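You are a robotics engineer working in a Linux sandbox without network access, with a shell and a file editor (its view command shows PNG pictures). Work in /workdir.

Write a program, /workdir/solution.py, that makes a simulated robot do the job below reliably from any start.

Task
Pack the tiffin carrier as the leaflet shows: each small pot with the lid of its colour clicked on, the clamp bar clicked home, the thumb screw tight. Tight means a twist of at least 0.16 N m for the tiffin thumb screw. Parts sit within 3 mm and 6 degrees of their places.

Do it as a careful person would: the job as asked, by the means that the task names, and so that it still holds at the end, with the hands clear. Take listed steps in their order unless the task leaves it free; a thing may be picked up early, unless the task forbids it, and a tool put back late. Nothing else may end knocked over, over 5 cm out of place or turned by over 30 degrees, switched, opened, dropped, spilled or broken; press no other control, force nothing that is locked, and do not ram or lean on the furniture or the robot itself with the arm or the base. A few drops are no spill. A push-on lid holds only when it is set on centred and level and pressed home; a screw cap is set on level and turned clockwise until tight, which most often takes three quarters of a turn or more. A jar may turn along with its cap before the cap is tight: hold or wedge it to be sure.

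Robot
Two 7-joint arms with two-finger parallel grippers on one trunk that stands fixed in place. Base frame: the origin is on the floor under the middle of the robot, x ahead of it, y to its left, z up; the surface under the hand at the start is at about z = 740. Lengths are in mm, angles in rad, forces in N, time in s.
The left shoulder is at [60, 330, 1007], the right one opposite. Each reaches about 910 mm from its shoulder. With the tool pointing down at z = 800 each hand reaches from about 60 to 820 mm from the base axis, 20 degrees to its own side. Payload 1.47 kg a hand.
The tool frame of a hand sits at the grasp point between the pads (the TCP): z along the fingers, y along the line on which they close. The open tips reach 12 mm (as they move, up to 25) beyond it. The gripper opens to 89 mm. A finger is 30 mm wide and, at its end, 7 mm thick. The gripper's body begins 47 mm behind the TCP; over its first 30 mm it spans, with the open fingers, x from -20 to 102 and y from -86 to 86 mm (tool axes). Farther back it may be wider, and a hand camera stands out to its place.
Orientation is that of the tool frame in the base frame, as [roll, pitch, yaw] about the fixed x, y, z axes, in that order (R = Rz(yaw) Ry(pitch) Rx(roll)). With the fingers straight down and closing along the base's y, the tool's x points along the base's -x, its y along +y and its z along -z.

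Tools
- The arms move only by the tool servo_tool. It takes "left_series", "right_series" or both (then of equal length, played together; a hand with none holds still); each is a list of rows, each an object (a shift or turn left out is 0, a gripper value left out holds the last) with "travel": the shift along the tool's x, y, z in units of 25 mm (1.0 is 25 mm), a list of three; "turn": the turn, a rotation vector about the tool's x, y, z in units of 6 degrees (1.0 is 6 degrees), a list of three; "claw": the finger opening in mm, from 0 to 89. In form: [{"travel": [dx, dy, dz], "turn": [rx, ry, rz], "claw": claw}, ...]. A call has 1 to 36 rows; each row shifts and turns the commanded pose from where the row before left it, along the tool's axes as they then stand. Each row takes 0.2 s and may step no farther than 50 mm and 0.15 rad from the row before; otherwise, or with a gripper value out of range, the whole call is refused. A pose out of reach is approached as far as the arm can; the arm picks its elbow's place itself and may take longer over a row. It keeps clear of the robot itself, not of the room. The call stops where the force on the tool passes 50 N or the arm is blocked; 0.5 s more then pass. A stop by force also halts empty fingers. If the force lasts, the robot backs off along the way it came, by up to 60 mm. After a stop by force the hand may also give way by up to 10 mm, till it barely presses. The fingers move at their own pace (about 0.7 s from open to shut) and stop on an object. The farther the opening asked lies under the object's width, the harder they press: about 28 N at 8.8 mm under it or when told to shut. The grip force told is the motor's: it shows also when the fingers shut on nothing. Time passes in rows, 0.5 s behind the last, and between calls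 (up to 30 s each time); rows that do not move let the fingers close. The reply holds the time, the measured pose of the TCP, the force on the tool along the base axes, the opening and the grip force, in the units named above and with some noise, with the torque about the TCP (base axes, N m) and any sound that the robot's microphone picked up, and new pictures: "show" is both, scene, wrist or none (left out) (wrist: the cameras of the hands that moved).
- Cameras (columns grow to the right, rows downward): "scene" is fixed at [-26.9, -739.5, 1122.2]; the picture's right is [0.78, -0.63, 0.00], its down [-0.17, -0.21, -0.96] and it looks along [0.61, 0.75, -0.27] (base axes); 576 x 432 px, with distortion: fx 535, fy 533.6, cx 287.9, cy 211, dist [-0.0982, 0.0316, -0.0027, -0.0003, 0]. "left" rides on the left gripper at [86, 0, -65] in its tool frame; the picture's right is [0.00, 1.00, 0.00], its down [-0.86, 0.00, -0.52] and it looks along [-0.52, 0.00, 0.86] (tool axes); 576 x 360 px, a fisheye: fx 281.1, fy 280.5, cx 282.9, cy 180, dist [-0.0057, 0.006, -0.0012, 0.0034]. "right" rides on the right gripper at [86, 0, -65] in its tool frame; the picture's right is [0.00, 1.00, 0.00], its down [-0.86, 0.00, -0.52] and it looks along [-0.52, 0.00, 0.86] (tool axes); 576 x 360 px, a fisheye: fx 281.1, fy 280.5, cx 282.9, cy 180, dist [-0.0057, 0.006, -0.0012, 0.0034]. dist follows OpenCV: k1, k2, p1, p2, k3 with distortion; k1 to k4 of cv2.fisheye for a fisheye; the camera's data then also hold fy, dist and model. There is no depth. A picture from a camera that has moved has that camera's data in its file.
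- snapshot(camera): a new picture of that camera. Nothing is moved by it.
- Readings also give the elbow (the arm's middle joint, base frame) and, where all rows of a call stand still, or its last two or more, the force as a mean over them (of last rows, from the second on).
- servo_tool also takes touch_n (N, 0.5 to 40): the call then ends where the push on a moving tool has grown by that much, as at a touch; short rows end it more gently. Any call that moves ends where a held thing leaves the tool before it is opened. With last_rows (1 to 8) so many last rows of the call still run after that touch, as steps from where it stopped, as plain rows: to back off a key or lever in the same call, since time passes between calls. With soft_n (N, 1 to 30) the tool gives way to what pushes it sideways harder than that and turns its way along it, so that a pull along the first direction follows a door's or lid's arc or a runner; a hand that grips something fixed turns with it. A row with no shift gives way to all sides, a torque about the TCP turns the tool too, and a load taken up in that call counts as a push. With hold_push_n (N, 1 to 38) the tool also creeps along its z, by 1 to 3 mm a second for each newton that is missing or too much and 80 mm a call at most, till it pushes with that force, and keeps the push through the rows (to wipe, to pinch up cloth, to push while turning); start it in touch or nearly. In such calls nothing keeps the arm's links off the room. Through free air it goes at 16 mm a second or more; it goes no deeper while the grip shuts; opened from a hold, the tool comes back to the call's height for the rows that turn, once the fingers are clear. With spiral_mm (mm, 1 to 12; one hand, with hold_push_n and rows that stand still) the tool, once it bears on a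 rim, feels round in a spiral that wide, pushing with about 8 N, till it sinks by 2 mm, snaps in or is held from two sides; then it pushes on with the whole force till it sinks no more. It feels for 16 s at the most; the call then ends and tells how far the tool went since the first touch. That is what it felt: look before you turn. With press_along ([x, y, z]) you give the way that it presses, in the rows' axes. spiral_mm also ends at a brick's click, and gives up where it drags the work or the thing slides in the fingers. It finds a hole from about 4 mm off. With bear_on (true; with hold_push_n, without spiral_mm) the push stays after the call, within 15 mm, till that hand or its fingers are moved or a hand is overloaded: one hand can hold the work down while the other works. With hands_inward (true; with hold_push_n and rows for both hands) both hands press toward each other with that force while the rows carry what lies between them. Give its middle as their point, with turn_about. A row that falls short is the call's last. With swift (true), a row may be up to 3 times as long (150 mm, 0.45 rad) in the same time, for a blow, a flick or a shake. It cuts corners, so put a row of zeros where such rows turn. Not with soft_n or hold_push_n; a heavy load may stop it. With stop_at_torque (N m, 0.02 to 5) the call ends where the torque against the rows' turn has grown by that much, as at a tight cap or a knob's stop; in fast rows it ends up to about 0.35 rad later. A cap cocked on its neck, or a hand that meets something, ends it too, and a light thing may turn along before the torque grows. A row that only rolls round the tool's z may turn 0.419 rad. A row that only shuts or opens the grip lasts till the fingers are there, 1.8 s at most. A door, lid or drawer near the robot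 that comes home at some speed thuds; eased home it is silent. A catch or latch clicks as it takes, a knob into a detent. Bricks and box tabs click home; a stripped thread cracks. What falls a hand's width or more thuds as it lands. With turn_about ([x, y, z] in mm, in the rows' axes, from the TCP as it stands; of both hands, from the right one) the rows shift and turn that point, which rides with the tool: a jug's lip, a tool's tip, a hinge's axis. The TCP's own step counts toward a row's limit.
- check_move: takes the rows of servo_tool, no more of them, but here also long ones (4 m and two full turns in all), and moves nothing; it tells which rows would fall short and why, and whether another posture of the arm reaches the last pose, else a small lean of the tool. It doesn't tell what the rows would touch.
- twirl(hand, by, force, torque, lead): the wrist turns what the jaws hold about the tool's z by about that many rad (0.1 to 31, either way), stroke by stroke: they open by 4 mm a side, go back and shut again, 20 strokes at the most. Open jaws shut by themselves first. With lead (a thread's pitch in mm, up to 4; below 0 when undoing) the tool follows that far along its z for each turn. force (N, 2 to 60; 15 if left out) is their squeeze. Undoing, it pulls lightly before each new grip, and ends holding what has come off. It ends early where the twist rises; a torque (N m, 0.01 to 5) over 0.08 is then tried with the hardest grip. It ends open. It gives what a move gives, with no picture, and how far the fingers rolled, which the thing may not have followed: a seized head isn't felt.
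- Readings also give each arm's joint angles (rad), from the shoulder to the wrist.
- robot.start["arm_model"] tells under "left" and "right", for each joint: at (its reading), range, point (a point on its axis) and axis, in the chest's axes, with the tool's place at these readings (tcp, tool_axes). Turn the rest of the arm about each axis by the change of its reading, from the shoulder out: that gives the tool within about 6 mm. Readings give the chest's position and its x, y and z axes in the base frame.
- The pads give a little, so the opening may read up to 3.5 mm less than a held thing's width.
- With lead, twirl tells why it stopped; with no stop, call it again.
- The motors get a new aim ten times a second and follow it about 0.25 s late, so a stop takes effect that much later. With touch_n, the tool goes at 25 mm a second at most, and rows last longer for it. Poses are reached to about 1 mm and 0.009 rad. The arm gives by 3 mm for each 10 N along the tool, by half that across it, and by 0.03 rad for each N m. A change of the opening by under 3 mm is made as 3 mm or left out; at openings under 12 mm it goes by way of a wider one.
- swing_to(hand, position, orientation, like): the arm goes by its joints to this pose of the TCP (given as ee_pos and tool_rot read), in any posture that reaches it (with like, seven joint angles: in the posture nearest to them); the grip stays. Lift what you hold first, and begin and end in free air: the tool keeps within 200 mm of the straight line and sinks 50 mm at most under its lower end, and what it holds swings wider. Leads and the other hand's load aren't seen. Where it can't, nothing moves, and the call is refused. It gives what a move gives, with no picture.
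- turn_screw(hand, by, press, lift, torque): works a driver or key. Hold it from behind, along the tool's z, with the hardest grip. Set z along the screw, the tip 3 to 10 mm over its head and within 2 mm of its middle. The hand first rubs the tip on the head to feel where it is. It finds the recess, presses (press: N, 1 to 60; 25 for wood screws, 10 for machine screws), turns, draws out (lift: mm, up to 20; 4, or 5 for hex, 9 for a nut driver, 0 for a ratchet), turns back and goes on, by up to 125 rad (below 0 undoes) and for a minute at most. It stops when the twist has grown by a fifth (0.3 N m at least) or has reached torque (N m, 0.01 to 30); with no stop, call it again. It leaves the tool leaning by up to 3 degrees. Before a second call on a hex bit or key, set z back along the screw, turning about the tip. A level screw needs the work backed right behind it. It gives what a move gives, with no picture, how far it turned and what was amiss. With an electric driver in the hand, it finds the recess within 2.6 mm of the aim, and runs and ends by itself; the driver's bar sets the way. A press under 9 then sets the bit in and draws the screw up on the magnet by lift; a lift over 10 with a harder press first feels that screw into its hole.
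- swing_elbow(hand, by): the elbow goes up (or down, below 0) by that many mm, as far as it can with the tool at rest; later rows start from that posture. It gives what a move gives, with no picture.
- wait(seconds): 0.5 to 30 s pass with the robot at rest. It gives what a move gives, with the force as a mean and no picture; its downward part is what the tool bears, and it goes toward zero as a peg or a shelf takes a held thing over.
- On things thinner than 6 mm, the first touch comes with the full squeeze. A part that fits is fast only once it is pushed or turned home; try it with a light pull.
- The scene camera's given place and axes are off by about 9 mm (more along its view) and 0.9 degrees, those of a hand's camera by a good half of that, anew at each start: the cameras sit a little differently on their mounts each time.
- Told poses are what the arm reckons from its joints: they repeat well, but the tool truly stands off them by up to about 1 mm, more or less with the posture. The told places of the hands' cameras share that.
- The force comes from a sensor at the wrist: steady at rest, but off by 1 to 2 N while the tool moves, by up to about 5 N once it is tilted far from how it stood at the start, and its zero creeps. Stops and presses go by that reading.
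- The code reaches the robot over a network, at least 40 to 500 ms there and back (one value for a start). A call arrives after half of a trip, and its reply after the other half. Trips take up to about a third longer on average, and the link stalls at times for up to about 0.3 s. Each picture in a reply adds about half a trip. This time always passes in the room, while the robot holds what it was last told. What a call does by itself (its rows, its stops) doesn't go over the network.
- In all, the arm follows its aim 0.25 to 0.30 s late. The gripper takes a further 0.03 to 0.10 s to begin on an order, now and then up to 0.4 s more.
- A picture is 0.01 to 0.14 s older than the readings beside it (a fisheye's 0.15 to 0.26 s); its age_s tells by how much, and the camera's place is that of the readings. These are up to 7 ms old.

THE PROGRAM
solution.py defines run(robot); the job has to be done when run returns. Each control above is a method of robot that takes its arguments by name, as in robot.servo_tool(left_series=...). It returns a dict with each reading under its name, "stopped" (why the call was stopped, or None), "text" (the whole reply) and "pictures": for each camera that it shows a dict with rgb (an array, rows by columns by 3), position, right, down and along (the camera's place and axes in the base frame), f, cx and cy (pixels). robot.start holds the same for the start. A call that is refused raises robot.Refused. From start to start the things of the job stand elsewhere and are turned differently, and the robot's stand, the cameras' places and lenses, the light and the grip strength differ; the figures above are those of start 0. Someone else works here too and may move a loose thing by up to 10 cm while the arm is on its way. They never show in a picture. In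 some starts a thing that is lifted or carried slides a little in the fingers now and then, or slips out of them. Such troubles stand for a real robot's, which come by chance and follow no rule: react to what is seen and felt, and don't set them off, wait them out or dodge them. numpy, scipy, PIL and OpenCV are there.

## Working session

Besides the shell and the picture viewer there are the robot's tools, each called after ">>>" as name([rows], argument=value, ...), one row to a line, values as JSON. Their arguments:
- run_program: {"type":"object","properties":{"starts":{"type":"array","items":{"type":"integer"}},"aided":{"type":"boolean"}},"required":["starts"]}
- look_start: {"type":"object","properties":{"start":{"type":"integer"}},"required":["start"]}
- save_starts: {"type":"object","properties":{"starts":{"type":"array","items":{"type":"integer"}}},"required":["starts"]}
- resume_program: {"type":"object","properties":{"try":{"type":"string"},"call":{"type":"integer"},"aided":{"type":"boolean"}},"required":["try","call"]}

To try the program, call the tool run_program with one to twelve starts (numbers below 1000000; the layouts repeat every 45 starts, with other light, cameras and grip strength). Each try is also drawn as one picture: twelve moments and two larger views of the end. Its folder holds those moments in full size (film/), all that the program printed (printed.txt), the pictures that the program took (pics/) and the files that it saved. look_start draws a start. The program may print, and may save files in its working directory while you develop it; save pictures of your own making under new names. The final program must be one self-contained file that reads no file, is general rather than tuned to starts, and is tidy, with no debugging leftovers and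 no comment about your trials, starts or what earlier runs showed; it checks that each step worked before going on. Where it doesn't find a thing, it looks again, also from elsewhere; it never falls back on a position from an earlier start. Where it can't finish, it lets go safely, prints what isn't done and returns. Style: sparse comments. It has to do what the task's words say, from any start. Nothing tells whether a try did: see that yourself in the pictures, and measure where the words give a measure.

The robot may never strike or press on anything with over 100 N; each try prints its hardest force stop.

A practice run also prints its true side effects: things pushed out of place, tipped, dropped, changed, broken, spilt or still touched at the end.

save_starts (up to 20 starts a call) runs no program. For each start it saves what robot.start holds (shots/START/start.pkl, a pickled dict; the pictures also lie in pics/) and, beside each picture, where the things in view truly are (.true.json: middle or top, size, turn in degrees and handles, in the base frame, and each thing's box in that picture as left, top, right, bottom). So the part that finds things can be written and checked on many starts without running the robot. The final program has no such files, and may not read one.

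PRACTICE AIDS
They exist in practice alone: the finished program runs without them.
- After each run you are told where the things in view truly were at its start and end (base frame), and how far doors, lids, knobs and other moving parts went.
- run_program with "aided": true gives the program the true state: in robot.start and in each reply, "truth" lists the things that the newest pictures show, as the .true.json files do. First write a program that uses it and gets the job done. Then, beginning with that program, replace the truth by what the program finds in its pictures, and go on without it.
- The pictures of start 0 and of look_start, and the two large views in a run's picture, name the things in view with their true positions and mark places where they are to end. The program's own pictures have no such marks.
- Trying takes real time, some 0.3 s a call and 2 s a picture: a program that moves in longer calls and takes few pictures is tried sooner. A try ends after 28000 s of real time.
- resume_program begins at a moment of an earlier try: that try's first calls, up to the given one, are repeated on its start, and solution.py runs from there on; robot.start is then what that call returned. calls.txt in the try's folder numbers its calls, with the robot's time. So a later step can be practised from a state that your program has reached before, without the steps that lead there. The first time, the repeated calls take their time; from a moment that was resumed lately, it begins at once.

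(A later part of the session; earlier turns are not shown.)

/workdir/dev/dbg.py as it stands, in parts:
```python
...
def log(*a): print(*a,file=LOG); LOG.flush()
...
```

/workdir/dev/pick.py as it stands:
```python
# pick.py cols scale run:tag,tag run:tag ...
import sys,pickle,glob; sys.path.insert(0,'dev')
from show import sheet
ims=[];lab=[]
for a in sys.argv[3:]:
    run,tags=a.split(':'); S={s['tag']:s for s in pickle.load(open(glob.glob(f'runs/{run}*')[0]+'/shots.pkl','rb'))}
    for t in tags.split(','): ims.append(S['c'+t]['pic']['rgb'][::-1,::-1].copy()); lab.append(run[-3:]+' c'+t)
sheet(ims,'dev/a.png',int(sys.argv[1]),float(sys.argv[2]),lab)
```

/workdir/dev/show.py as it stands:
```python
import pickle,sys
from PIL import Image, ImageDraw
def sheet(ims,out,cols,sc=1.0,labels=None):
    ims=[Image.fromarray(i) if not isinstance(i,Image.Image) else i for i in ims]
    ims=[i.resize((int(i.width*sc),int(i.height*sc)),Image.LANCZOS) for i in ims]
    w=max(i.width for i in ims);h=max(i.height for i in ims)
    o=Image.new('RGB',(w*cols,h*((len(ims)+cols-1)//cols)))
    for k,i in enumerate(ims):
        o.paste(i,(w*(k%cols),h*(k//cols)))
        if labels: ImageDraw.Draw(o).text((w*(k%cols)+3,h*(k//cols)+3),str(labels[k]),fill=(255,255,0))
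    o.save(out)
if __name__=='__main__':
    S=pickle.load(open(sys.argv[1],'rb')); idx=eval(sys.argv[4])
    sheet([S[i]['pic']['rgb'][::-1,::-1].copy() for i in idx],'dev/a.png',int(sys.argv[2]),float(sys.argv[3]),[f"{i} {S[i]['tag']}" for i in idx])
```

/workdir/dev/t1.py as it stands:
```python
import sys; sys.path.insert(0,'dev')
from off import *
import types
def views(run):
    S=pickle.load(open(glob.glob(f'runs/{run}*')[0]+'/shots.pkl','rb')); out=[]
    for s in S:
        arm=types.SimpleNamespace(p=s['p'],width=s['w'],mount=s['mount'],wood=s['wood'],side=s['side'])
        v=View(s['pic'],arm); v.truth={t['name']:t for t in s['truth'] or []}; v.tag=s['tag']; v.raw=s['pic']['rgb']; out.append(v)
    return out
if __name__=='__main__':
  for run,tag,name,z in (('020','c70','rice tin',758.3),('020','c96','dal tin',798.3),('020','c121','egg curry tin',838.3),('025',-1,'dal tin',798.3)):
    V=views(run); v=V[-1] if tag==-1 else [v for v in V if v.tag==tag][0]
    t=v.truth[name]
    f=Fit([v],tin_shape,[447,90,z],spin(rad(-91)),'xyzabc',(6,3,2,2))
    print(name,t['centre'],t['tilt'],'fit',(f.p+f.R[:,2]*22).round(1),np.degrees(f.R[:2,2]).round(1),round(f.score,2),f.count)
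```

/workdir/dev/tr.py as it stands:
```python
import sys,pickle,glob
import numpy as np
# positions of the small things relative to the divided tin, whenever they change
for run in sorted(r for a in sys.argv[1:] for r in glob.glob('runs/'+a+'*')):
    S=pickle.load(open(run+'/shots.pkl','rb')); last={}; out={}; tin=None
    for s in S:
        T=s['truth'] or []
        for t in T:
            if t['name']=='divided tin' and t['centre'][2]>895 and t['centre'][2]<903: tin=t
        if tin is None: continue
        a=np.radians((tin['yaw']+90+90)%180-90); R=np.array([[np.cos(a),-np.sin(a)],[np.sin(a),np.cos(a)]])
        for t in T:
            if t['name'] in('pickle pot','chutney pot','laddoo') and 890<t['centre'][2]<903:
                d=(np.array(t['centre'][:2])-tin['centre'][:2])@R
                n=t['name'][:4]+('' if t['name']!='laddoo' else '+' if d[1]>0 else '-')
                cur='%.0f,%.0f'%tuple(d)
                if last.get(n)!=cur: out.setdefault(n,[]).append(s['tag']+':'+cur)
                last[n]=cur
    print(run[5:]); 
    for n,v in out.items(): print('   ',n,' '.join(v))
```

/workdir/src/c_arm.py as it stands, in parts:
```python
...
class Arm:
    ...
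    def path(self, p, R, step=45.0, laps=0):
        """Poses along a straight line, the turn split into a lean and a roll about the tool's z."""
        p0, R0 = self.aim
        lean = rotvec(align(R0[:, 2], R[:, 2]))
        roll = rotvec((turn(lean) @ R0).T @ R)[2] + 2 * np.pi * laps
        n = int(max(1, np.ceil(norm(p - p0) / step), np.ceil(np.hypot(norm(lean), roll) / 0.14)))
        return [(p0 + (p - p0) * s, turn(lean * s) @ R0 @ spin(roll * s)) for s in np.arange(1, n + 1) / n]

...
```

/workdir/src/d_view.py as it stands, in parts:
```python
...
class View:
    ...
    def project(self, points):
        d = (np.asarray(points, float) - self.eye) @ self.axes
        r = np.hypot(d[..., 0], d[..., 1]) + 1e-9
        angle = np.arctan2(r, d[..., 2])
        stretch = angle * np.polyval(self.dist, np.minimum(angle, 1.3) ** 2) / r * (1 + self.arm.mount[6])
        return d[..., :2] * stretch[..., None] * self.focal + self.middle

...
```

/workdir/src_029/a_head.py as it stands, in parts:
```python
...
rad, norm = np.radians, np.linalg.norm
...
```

```bash
cd /workdir && for s in 17 18; do echo == $s; awk '/STEP 15/{f=1} f' runs/036_start$s/log.txt | grep -v "shot\|carrier" | grep -v "^  c" | cut -c1-150 | sed -n '6,22p'; done
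```

```text
== 17
    NOT THERE thumb screw [ 423.9 -287.7  759. ] err [5.9 7.3 4. ] dyaw 0.0 tilt 180/90
    take thumb screw [ 425.1 -284.6  766.8] err [-0.1  0.7 -0.2] dyaw 0.0 tilt 90/90 sc 0.77 n 205
    search ['thumb screw'] missing []
     grasp thumb screw [ 426.2 -283.1  786.7] yaw -127 lean 15 True room 6.5
    take thumb screw [ 425.3 -284.8  766.8] err [ 0.3  0.5 -0.2] dyaw 0.0 tilt 90/90 sc 0.57 n 205
     grasp thumb screw [ 426.5 -283.2  786.7] yaw -126 lean 15 True room 6.2
    take thumb screw [ 425.1 -285.   766.8] err [-0.   0.4 -0.2] dyaw 0.0 tilt 90/90 sc 0.58 n 409
     grasp thumb screw [ 426.3 -283.5  786.7] yaw -127 lean 15 True room 6.4
    take thumb screw [ 425.3 -285.   766.8] err [ 0.2  0.4 -0.2] dyaw 0.0 tilt 90/90 sc 0.73 n 388
     grasp thumb screw [ 426.5 -283.5  786.7] yaw -127 lean 15 True room 6.2
      fit xyz 8 sc 0.73 n 122 dp [0.  0.1 0.4] dr [0. 0. 0.]
      fit xyz 22 sc 0.73 n 123 dp [-0.1  0.1  0.5] dr [0. 0. 0.]
      fit xy 5 sc 0.72 n 119 dp [0.4 0.1 0. ] dr [0. 0. 0.]
    hold thumb screw [-6.1  0.1 19. ] ax [55.4  0. ] [ 447.8   89.7 1055.7] err [-0.2 -0.3  0.7] dyaw 0.0 tilt 0/0
    lower False want [447.8  89.9 983.5] got [448.   90.3 994.7]
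      fit xyz 8 sc 0.79 n 123 dp [-0.8 -0.   0.7] dr [0. 0. 0.]
      fit xyz 22 sc 0.78 n 123 dp [-0.8 -0.   0.8] dr [0. 0. 0.]
== 18
     grasp thumb screw [ 491.2 -277.1  786.5] yaw -146 lean 30 True room 8.7
    take thumb screw [ 493.8 -275.3  766.8] err [-0.3  0.3 -0.2] dyaw 0.0 tilt 90/90 sc 0.65 n 409
     grasp thumb screw [ 491.  -277.1  786.5] yaw -148 lean 30 True room 8.7
      fit xyz 8 sc 0.88 n 167 dp [-0.8  0.1  1.1] dr [0. 0. 0.]
      fit xyz 22 sc 0.88 n 167 dp [-0.8  0.1  1.1] dr [0. 0. 0.]
      fit xy 5 sc 0.81 n 167 dp [ 0.3  0.  -0. ] dr [0. 0. 0.]
    hold thumb screw [-7.1  0.  18. ] ax [49.7 -0.2] [ 500.3   40.2 1100.9] err [ 0.3  0.2 -0.1] dyaw 0.0 tilt 0/0
    lower False want [500.1  40.5 983.5] got [ 499.8   40.3 1055.1]
      fit xyz 8 sc 0.87 n 167 dp [-1.   0.   1.1] dr [0. 0. 0.]
      fit xyz 22 sc 0.87 n 167 dp [-1.   0.   1.1] dr [0. 0. 0.]
      fit xy 5 sc 0.81 n 167 dp [ 0. -0.  0.] dr [0. 0. 0.]
    hold thumb screw [-7.  0. 18.] ax [49.7 -0.2] [ 500.4   40.5 1101.6] err [-0.6 -0.6  0.6] dyaw 0.0 tilt 0/0
    lower False want [500.1  40.5 983.5] got [ 499.8   40.5 1056.1]
      fit xyz 8 sc 0.89 n 167 dp [-1.2  0.   1.2] dr [0. 0. 0.]
      fit xyz 22 sc 0.89 n 167 dp [-1.2  0.   1.2] dr [0. 0. 0.]
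      fit xy 5 sc 0.82 n 167 dp [ 0. -0. -0.] dr [0. 0. 0.]
    hold thumb screw [-7. -0. 18.] ax [49.7 -0.2] [ 500.3   40.4 1101. ] err [-0.7 -0.6 -0. ] dyaw 0.0 tilt 0/0
```

```bash
cd /workdir && for s in 17 18; do echo == $s; awk '/STEP 15/{f=1} f' runs/036_start$s/log.txt | grep -v "shot\|carrier\|fit xy" | awk '/hold thumb/{n++} n>=1' | cut -c1-215 | head -9; done; awk '/STEP 15/{f=1} f' runs/036_start18/log.txt | grep "^  c" | sed -n '7,15p' | cut -c1-140; python3 dev/pick.py 3 0.9 036_start16:391,393,395 036_start18:434 036_start17:442 036_start19:364
```

```text
== 17
    hold thumb screw [-6.1  0.1 19. ] ax [55.4  0. ] [ 447.8   89.7 1055.7] err [-0.2 -0.3  0.7] dyaw 0.0 tilt 0/0
  c445 r servo n19 {'touch_n': 4.5} p [453.5  71.4 999.7] yaw -73 lean 105 F [ 0.5 -1.2 -2.1] T-0.02 w 29.5 27.7 q7 -2.4 E213,-188,1219  
  c446 r servo n33 {'touch_n': 3} p [453.7  71.3 995.7] yaw -73 lean 105 F [ 1.3 -1.3 -0.8] T-0.03 w 29.5 28.4 q7 -2.5 E215,-187,1216 stopped in row 10 (right hand): the force on the tool changed by as much as was a
  c447 r servo n26 {'touch_n': 5} p [453.7  71.3 995.7] yaw -73 lean 105 F [ 1.6 -1.2 -0.7] T-0.04 w 29.5 27.6 q7 -2.5 E215,-187,1216 stopped in row 6 (right hand): the force on the tool changed by as much as was as
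    lower False want [447.8  89.9 983.5] got [448.   90.3 994.7]
  c448 r servo n3  p [ 453.    71.9 1056.4] yaw -73 lean 105 F [ 0.8 -1.1 -2. ] T0.04 w 29.5 28.3 q7 -2.4 E189,-211,1246  
  c449 r servo n1  p [ 453.3   71.5 1056.6] yaw -73 lean 105 F [ 0.8 -1.1 -2.2] T0.03 w 29.5 28.2 q7 -2.4 E189,-211,1246  
  c450 r servo n1 {'show': 'wrist'} p [ 453.3   71.5 1056.6] yaw -73 lean 105 F [ 0.9 -1.  -2. ] T0.05 w 29.5 27.9 q7 -2.4 E189,-211,1246  
    hold thumb screw [-6.1  0.1 19. ] ax [55.4  0. ] [ 447.5   90.5 1055.6] err [ 0.5 -0.5  0.6] dyaw 0.0 tilt 0/0
== 18
    hold thumb screw [-7.1  0.  18. ] ax [49.7 -0.2] [ 500.3   40.2 1100.9] err [ 0.3  0.2 -0.1] dyaw 0.0 tilt 0/0
  c436 r servo n34 {'touch_n': 4.5} p [ 503.1   21.4 1052.4] yaw -80 lean 119 F [-0.7  0.4  1.9] T-0.07 w 29.6 27.3 q7 -2.5 E249,-265,1227 stopped in row 18 (right hand): the force on the tool changed by as much as 
    lower False want [500.1  40.5 983.5] got [ 499.8   40.3 1055.1]
  c437 r servo n2  p [ 503.5   20.2 1098. ] yaw -80 lean 120 F [-0.3  0.7 -0.1] T-0.05 w 29.6 27.6 q7 -2.4 E226,-274,1247  
  c438 r servo n1  p [ 503.7   21.7 1098.6] yaw -80 lean 120 F [-0.7  0.8  0. ] T-0.08 w 29.6 27.8 q7 -2.4 E226,-273,1246  
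  c439 r servo n1 {'show': 'wrist'} p [ 503.7   21.6 1098.7] yaw -80 lean 120 F [-0.7  0.8  0.1] T-0.08 w 29.6 28.3 q7 -2.4 E227,-274,1246  
    hold thumb screw [-7.  0. 18.] ax [49.7 -0.2] [ 500.4   40.5 1101.6] err [-0.6 -0.6  0.6] dyaw 0.0 tilt 0/0
  c440 r servo n34 {'touch_n': 4.5} p [ 503.2   21.7 1053.2] yaw -80 lean 120 F [-0.5  0.3  2.3] T-0.07 w 29.6 27.8 q7 -2.5 E251,-267,1226 stopped in row 18 (right hand): the force on the tool changed by as much as 
    lower False want [500.1  40.5 983.5] got [ 499.8   40.5 1056.1]
  c424 r servo n2  p [ 491.7 -276.9  810.1] yaw -147 lean 30 F [-0.2  0.4  0.7] T-0.05 w 41.1 0.0 q7 -1.9 E125,-282,1293  
  c425 r servo n8 {'touch_n': 5} p [ 490.6 -276.3  786. ] yaw -147 lean 30 F [-0.5  0.3  1.1] T-0.05 w 41.1 0.1 q7 -2.0 E143,-247,1281  
  c426 r servo n1  p [ 490.4 -276.1  786.1] yaw -148 lean 30 F [-0.4  0.3  0.8] T-0.04 w 41.1 0.1 q7 -2.0 E143,-247,1281  
  c427 r servo n1  p [ 490.5 -276.3  786.1] yaw -148 lean 30 F [-0.3  0.3  0.7] T-0.04 w 41.1 0.1 q7 -2.0 E143,-247,1281  
  c428 r servo n1  p [ 491.7 -276.5  786.2] yaw -148 lean 30 F [-0.4  0.3  0.7] T-0.05 w 41.1 0.0 q7 -2.0 E143,-247,1281  
  c429 r servo n1  p [ 491.6 -276.6  786.1] yaw -148 lean 30 F [-0.4  0.2  0.8] T-0.04 w 29.6 28.1 q7 -2.0 E143,-247,1281  
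  c430 r servo n4  p [ 491.6 -276.9  810.6] yaw -148 lean 30 F [-0.5  0.1 -0.2] T-0.04 w 29.6 28.1 q7 -1.8 E125,-283,1292  
  c431 r servo n9  p [ 491.7 -277.5 1060.3] yaw -148 lean 30 F [-0.4  0.2 -0.1] T-0.05 w 29.6 27.9 q7 -0.5 E-24,-389,1286  
  c432 r servo n10  p [ 498.1 -127.6 1059.7] yaw -80 lean 0 F [-0.3  0.4  0.2] T-0.01 w 29.6 27.6 q7 -1.3 E110,-306,1298  Traceback (most recent call last):
  File "/workdir/dev/pick.py", line 7, in <module>
    for t in tags.split(','): ims.append(S['c'+t]['pic']['rgb'][::-1,::-1].copy()); lab.append(run[-3:]+' c'+t)
                                         ~^^^^^^^
KeyError: 'c434'
```

View /workdir/dev/a.png

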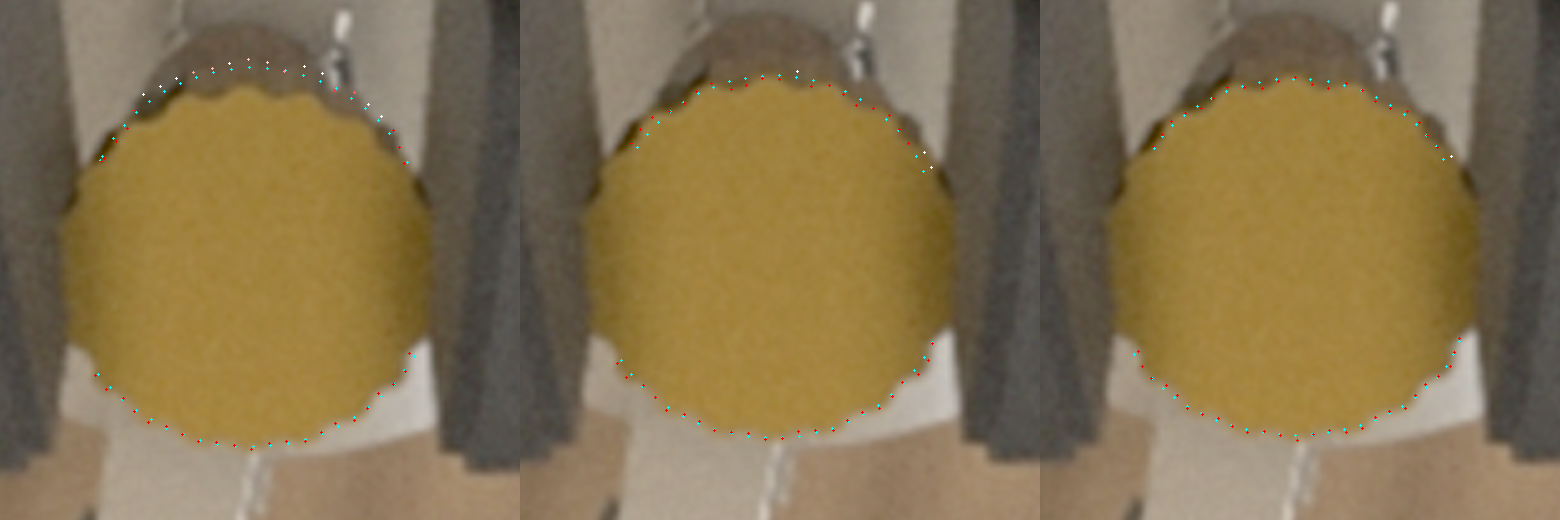

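```bash
cd /workdir && cat > dev/w2.py <<'E'
import sys; sys.path.insert(0,'dev')
from u5 import *
def crop(v,p,k=5,box=420):
    im=cv2.resize(np.clip((v.raw/255.)**0.7*255,0,255).astype(np.uint8),None,fx=k,fy=k,interpolation=cv2.INTER_CUBIC)
    c=(v.project(np.array([p],float))[0]*k).astype(int); im=np.pad(im,((box,box),(box,box),(0,0)))
    return im[c[1]+box//2:c[1]+box+box//2,c[0]+box//2:c[0]+box+box//2][::-1,::-1].copy()
if __name__=='__main__':
    ims=[]
    V={v.tag:v for v in views('036_start16')}
    for t in ('c391','c393'): ims.append(crop(V[t],[370,-232,767],6))
    for run in ('036_start18','036_start17','034_start12'):
        V=views(run); c=[v for v in V if 'tiffin thumb screw' in v.truth and v.p[2]<830 and norm(v.p[:2]-v.truth['tiffin thumb screw']['centre'][:2])<30]
        ims.append(crop(c[0],c[0].truth['tiffin thumb screw']['centre'],4))
    V={v.tag:v for v in views('036_start18')}; v=V['c439']; ims.append(crop(v,v.truth['tiffin thumb screw']['centre'],3))
    V={v.tag:v for v in views('036_start19')}
    for t in ('c353','c364'): ims.append(crop(V[t],[451,110,915],2))
    sheet(ims,'dev/a.png',4,0.9)
E
python3 dev/w2.py; awk '/STEP 11/{f=1} f' runs/036_start19/log.txt | grep -v "shot" | cut -c1-170 | sed -n '14,48p'
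```

```text
     grasp second laddoo [ 258.3 -427.5  777.2] yaw 160 lean 0 True room 20.7
  c345 r servo n2  p [ 258.7 -428.2  801.3] yaw 160 lean 0 F [ 0.   0.1 -0.4] T0.02 w 44.4 0.0 q7 0.0 E-58,-301,1278  
  c346 r servo n9 {'touch_n': 5} p [ 258.9 -428.5  777. ] yaw 160 lean 0 F [ 0.6  0.  -0.2] T0.01 w 44.4 0.0 q7 0.0 E-19,-314,1294  
  c347 r servo n1  p [ 258.8 -428.5  777.1] yaw 160 lean 0 F [ 0.3  0.1 -0.2] T0.01 w 44.4 0.1 q7 0.0 E-19,-315,1293  
  c348 r servo n1  p [ 257.9 -428.   777.2] yaw 160 lean 0 F [ 0.   0.3 -0.3] T0.02 w 44.4 0.0 q7 0.0 E-21,-314,1293  
  c349 r servo n1  p [ 258.6 -427.2  777.3] yaw 160 lean 0 F [0.  0.1 0. ] T0.02 w 32.3 5.4 q7 0.0 E-21,-314,1293  
  c350 r servo n4  p [ 259.  -427.4  802.4] yaw 160 lean 0 F [ 0.1  0.6 -0.6] T0.01 w 32.3 5.1 q7 0.0 E-57,-301,1278  
  c351 r servo n7  p [ 258.4 -427.5 1009.4] yaw 160 lean 0 F [-0.1  0.2 -0.3] T0.01 w 32.3 5.0 q7 0.0 E-140,-277,1221  
  c352 r servo n20  p [ 450.5  120.4 1010.5] yaw -90 lean 0 F [ 0.3 -0.4  0.2] T0.01 w 31.9 5.8 q7 -0.6 E200,-227,1248  
  c353 r servo n1 {'show': 'wrist'} p [ 450.2  120.  1009.8] yaw -91 lean 0 F [ 0.1  0.1 -0.6] T0.01 w 31.9 4.8 q7 -0.6 E200,-227,1249  
      fit xyz 8 sc 0.76 n 41 dp [ 0.5  0.1 -1.1] dr [0. 0. 0.]
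      fit xyz 22 sc 0.74 n 41 dp [ 0.5  0.1 -1. ] dr [0. 0. 0.]
      fit xy 5 sc 0.69 n 41 dp [-0.3  0.   0. ] dr [0. 0. 0.]
    hold second laddoo [-0.5 -0.1 37.3] ax [0.  0.1] [450.1 119.7 972.5] err [ 0.2 -2.4 -1.5] dyaw 0.0 tilt 0/36
    carrier True divided tin [450.2  87.4 878.3] err [-0.8 -0.6  0.8] dyaw 0.6 tilt 0/0
  c354 r servo n14 {'touch_n': 3.5} p [450.3 120.5 970.9] yaw -91 lean 0 F [ 0.   0.2 -0.2] T0.01 w 31.9 5.2 q7 -0.6 E204,-226,1246  
  c355 r servo n16 {'touch_n': 3.0} p [451.  120.1 940.9] yaw -91 lean 0 F [-0.1 -0.1 -0.4] T0.02 w 31.9 5.4 q7 -0.6 E208,-225,1244  
  c356 r servo n6 {'touch_n': 2} p [450.7 120.7 936.5] yaw -91 lean 0 F [ 0.   0.3 -0.2] T0.01 w 31.9 5.3 q7 -0.6 E209,-225,1243  
    lower True want [450.4 120.4 899.3] got [450.7 120.2 899.2]
  c357 r servo n1  p [450.6 120.6 936.4] yaw -91 lean 0 F [-0.2  0.3  0.3] T0.02 w 35.6 0.3 q7 -0.6 E209,-225,1243  
  c358 r servo n5  p [450.  120.2 994.6] yaw -91 lean 0 F [0.1 0.2 0. ] T0.01 w 35.6 0.1 q7 -0.6 E200,-227,1247  
  c359 r servo n12  p [410.4  89.6 994.6] yaw -180 lean 0 F [-0.1  0.5 -0.2] T0.01 w 69.5 0.1 q7 0.9 E150,-248,1278  
  c360 r servo n1 {'show': 'wrist'} p [410.5  89.8 994.6] yaw -180 lean 0 F [-0.2  0.4 -0.3] T0.01 w 69.5 0.0 q7 0.9 E150,-248,1278  
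    carrier True divided tin [449.7  87.9 878.3] err [-1.3 -0.1  0.8] dyaw 0.6 tilt 0/0
  c361 r servo n7  p [425.  121.6 994.4] yaw 130 lean 0 F [-0.3  0.3  0. ] T0.01 w 69.5 0.1 q7 1.8 E169,-219,1261  
  c362 r servo n1 {'show': 'wrist'} p [424.8 121.3 994.4] yaw 130 lean 0 F [-0.2  0.4  0.1] T0.01 w 69.5 0.0 q7 1.8 E169,-220,1260  
    carrier True divided tin [449.9  87.7 878.3] err [-1.1 -0.3  0.8] dyaw 0.6 tilt 0/0
  c363 r servo n13  p [424.2  59.9 994.4] yaw -130 lean 0 F [ 0.3  0.3 -0.2] T0.01 w 69.5 0.1 q7 0.0 E148,-263,1283  
  c364 r servo n1 {'show': 'wrist'} p [424.6  59.9 994.4] yaw -130 lean 0 F [0.  0.8 0.1] T0.02 w 69.5 0.0 q7 0.0 E148,-263,1283  
    carrier True divided tin [450.   87.3 878.3] err [-1.  -0.7  0.8] dyaw 0.6 tilt 0/0
    take second laddoo [440.4 123.6 883.3] err [-0.6 -1.4  0.3] dyaw 0.0 tilt 0/78 sc 0.67 n 70
    compartment False [-9.8  3.3  0. ] [440.4 123.6 883.3] err [-0.6 -1.4  0.3] dyaw 0.0 tilt 0/78
  c365 r servo n1  p [ 424.7   59.9 1010.4] yaw -130 lean 0 F [-0.2  0.1 -0.1] T0.01 w 69.5 0.0 q7 0.0 E147,-263,1284  
  c366 r servo n5  p [ 450.6  121.3 1009.6] yaw -91 lean 0 F [ 0.1  0.  -0.1] T0.02 w 35.6 0.0 q7 -0.6 E199,-225,1247  
  c367 r servo n6  p [451.4 120.7 944.7] yaw -91 lean 0 F [ 0.1  0.4 -0.4] T0.01 w 35.6 0.0 q7 -0.6 E204,-222,1244  
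```

View /workdir/dev/a.png

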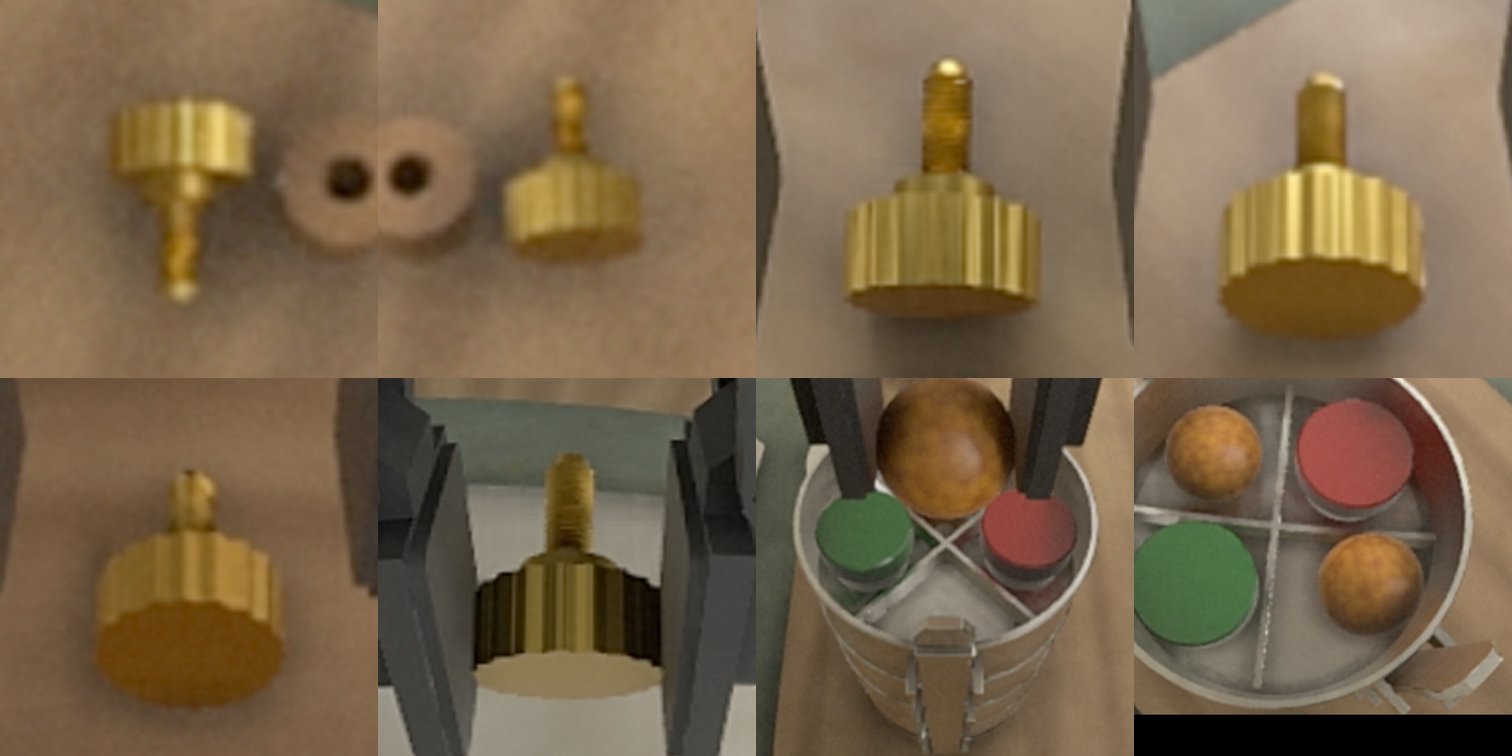

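```bash
cd /workdir && grep -h "compartment\|hold .*laddoo" runs/036_start1[89]/log.txt | grep -v "STEP" | grep -A1 "hold .*laddoo" | grep -v "^--" | cut -c1-130; awk '/STEP 10/{f=1} /STEP 12/{f=0} f' runs/036_start19/log.txt | grep "^  c" | awk '{for(i=1;i<=NF;i++) if($i=="w" && $(i+2)>7) print}' | cut -c1-130 | head; awk '/STEP 11/{f=1} f' runs/036_start19/log.txt | grep "^  c3\(6[6-9]\|7[0-2]\)" | cut -c1-180; python3 dev/tr.py 036 | cut -c1-170
```

```text
    hold first laddoo [-0.7  0.2 36.9] ax [0.1 0.1] [500.4   6.1 971. ] err [ 0.3 -1.  -0. ] dyaw 0.0 tilt 0/0
    compartment False [-3.1  0.1  0. ] [497.    6.8 883.3] err [ 0.  -0.2  0.3] dyaw 0.0 tilt 0/0
    hold first laddoo [-1.6  0.3 36.7] ax [ 0.3 -0. ] [500.2   5.8 971.7] err [ 0.2 -1.2 -0.3] dyaw 0.0 tilt 0/1
    compartment True [-0.6  0.2  0. ] [498.6   7.  883.3] err [-0.4 -0.   0.3] dyaw 0.0 tilt 0/0
    hold second laddoo [ 0.1  0.1 37.3] ax [-0.1  0.1] [499.6  73.5 973.1] err [ 0.6 -0.4  0.1] dyaw 0.0 tilt 0/0
    compartment True [-0.3  0.8  0. ] [500.3  73.8 883.3] err [-0.7 -0.2  0.3] dyaw 0.0 tilt 0/0
    hold first laddoo [-0.3  0.1 37.1] ax [ 0.1 -0. ] [448.9  56.4 972.3] err [-0.2 -0.6 -0.7] dyaw 0.0 tilt 0/0
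    compartment False [-4.  -0.4  0. ] [445.4  55.7 883.3] err [-1.6 -0.3  0.3] dyaw 0.0 tilt 0/0
    hold first laddoo [-1.1  0.1 37.3] ax [ 0.3 -0.2] [449.9  54.4 972. ] err [-0.1 -0.6 -0. ] dyaw 0.0 tilt 0/0
    compartment True [0.8 0.2 0. ] [450.4  55.1 883.3] err [-1.6 -0.9  0.3] dyaw 0.0 tilt 0/0
    hold second laddoo [-0.5 -0.1 37.3] ax [0.  0.1] [450.1 119.7 972.5] err [ 0.2 -2.4 -1.5] dyaw 0.0 tilt 0/36
    compartment False [-9.8  3.3  0. ] [440.4 123.6 883.3] err [-0.6 -1.4  0.3] dyaw 0.0 tilt 0/78
  c326 r servo n1  p [449.9  55.1 920.6] yaw -90 lean 0 F [0.5 0.2 0. ] T0.02 w 30.4 24.4 q7 -0.5 E228,-299,1250  
  c366 r servo n5  p [ 450.6  121.3 1009.6] yaw -91 lean 0 F [ 0.1  0.  -0.1] T0.02 w 35.6 0.0 q7 -0.6 E199,-225,1247  
  c367 r servo n6  p [451.4 120.7 944.7] yaw -91 lean 0 F [ 0.1  0.4 -0.4] T0.01 w 35.6 0.0 q7 -0.6 E204,-222,1244  
  c368 r servo n9 {'touch_n': 5} p [451.  121.5 937. ] yaw -91 lean 0 F [-0.2  0.2  0.6] T0.01 w 35.6 0.3 q7 -0.6 E206,-221,1242 stopped in row 6 (right hand): the force on the too
  c369 r servo n3  p [ 450.7  120.4 1009.6] yaw -91 lean 0 F [-0.2  0.1 -0.5] T0.01 w 35.6 0.0 q7 -0.6 E197,-224,1248  
  c370 r servo n1  p [ 440.3  123.1 1009.6] yaw -91 lean 0 F [ 0.   0.1 -0.1] T0.01 w 35.6 0.1 q7 -0.6 E194,-224,1251  
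  c371 r servo n6  p [440.9 124.  946.7] yaw -91 lean 0 F [-0.4 -1.3  4. ] T0.03 w 36.1 0.5 q7 -0.6 E201,-224,1246  
  c372 r servo n9 {'touch_n': 5} p [441.  124.3 946.7] yaw -91 lean 0 F [-0.5 -0.6  1.1] T0.03 w 35.6 0.9 q7 -0.6 E201,-224,1246 stopped in row 3 (right hand): the force on the too
036_start16
    pick c182:-33,0 c243:-34,1 c351:-34,0
    chut c203:33,1 c243:33,0 c276:32,0 c351:32,-1
    ladd- c299:-1,-32 c351:-1,-33
    ladd+ c320:-1,34 c351:-1,33
036_start17
    pick c190:-32,0 c232:-31,0 c250:-31,-1 c295:-34,0
    chut c211:34,-1 c287:33,0
    ladd- c318:0,-33
    ladd+ c354:1,34 c385:1,35 c427:1,34 c492:1,35
036_start18
    pick c167:-33,1 c226:-34,-0 c260:-35,-0 c315:-35,1 c343:-35,2 c354:-35,-0 c381:-35,-1 c419:-35,-0
    chut c188:34,2 c226:33,2 c244:33,1 c260:32,1 c315:33,1 c381:33,0 c419:33,1 c515:32,1
    ladd- c299:-3,-33 c322:0,-33 c419:0,-32 c515:-1,-33
    ladd+ c343:-0,34 c381:-0,33 c419:-0,34 c515:-1,34
036_start19
    pick c174:-33,-1 c256:-33,-2 c321:-34,-1 c330:-34,0 c386:-34,1 c397:-34,-0
    chut c216:34,1 c274:34,2 c290:33,1 c321:33,2 c386:34,2 c397:34,1
    ladd- c321:-3,-33 c337:2,-32 c375:1,-33 c386:2,-32 c397:2,-33
    ladd+ c360:-11,37 c386:-10,37 c408:-9,37
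036_start58
    pick c182:-33,-1 c225:-32,-1 c240:-33,-2 c276:-34,-2 c284:-35,-1 c292:-35,1 c315:-35,0 c366:-35,1 c406:-35,0
    chut c204:33,0 c240:33,-0 c276:33,-1 c284:32,-1 c292:33,-1 c366:33,-0 c428:32,-0
    ladd- c315:1,-32
    ladd+ c336:1,35 c428:0,35
```

```bash
cd /workdir && grep "^  c32[4-9] " runs/036_start19/log.txt | cut -c1-150; cat > dev/bias.py <<'E'
import re,glob,sys,numpy as np,collections
D=collections.defaultdict(lambda:collections.defaultdict(list))
for run in sorted(r for a in sys.argv[1:] for r in glob.glob('runs/'+a+'*')):
    car=None;yaw=None
    for l in open(run+'/log.txt'):
        m=re.match(r'  c\d+ (\w) .* yaw (\S+)',l)
        if m: yaw=abs(int(m[2])); side=m[1]
        m=re.match(r'    carrier True divided tin \[.*?\] err \[(.*?)\]',l)
        if m: car=np.array(m[1].split(),float)
        m=re.match(r'    take (.*?) \[(.*?)\] err \[(.*?)\]',l)
        if m and car is not None and yaw>175 and 880<float(m[2].split()[2])<900:
            D[m[1]][run].append((np.array(m[3].split(),float)-car)[:2])
for n,v in D.items():
    a=np.array([np.mean(x,0) for x in v.values()]); print(n,len(a),'mean',a.mean(0).round(2),'sd',a.std(0).round(2))
E
python3 dev/bias.py 031 032 034 036
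```

```text
  c324 r servo n6  p [449.9  55.  943.9] yaw -90 lean 0 F [ 0.4  0.3 -0.2] T0.02 w 35.6 0.0 q7 -0.5 E222,-299,1255  
  c325 r servo n8 {'touch_n': 5} p [450.   55.1 920.3] yaw -90 lean 0 F [0.6 0.2 0. ] T0.02 w 35.6 0.1 q7 -0.5 E228,-297,1251  
  c326 r servo n1  p [449.9  55.1 920.6] yaw -90 lean 0 F [0.5 0.2 0. ] T0.02 w 30.4 24.4 q7 -0.5 E228,-299,1250  
  c327 r servo n7  p [450.   54.9 945.5] yaw -90 lean 0 F [ 0.1  0.2 -0.7] T0.01 w 31.9 3.3 q7 -0.5 E223,-300,1254  
  c328 r servo n3  p [ 449.6   55.5 1009.9] yaw -90 lean 0 F [ 0.3 -0.2 -0.9] T0.02 w 31.9 4.1 q7 -0.5 E208,-297,1263  
  c329 r servo n1  p [ 449.9   55.3 1009.3] yaw -91 lean 0 F [ 0.1  0.2 -0.3] T0.02 w 31.9 3.4 q7 -0.5 E208,-297,1263  
pickle pot 18 mean [0.09 0.06] sd [0.3  0.45]
chutney pot 18 mean [-0.21  0.14] sd [0.47 0.45]
pickle pot lid 18 mean [0.35 0.14] sd [0.46 0.39]
chutney pot lid 18 mean [-0.37  0.13] sd [0.44 0.47]
first laddoo 18 mean [-0.23  0.1 ] sd [0.39 0.39]
second laddoo 18 mean [-0.05 -0.13] sd [0.33 0.46]
```

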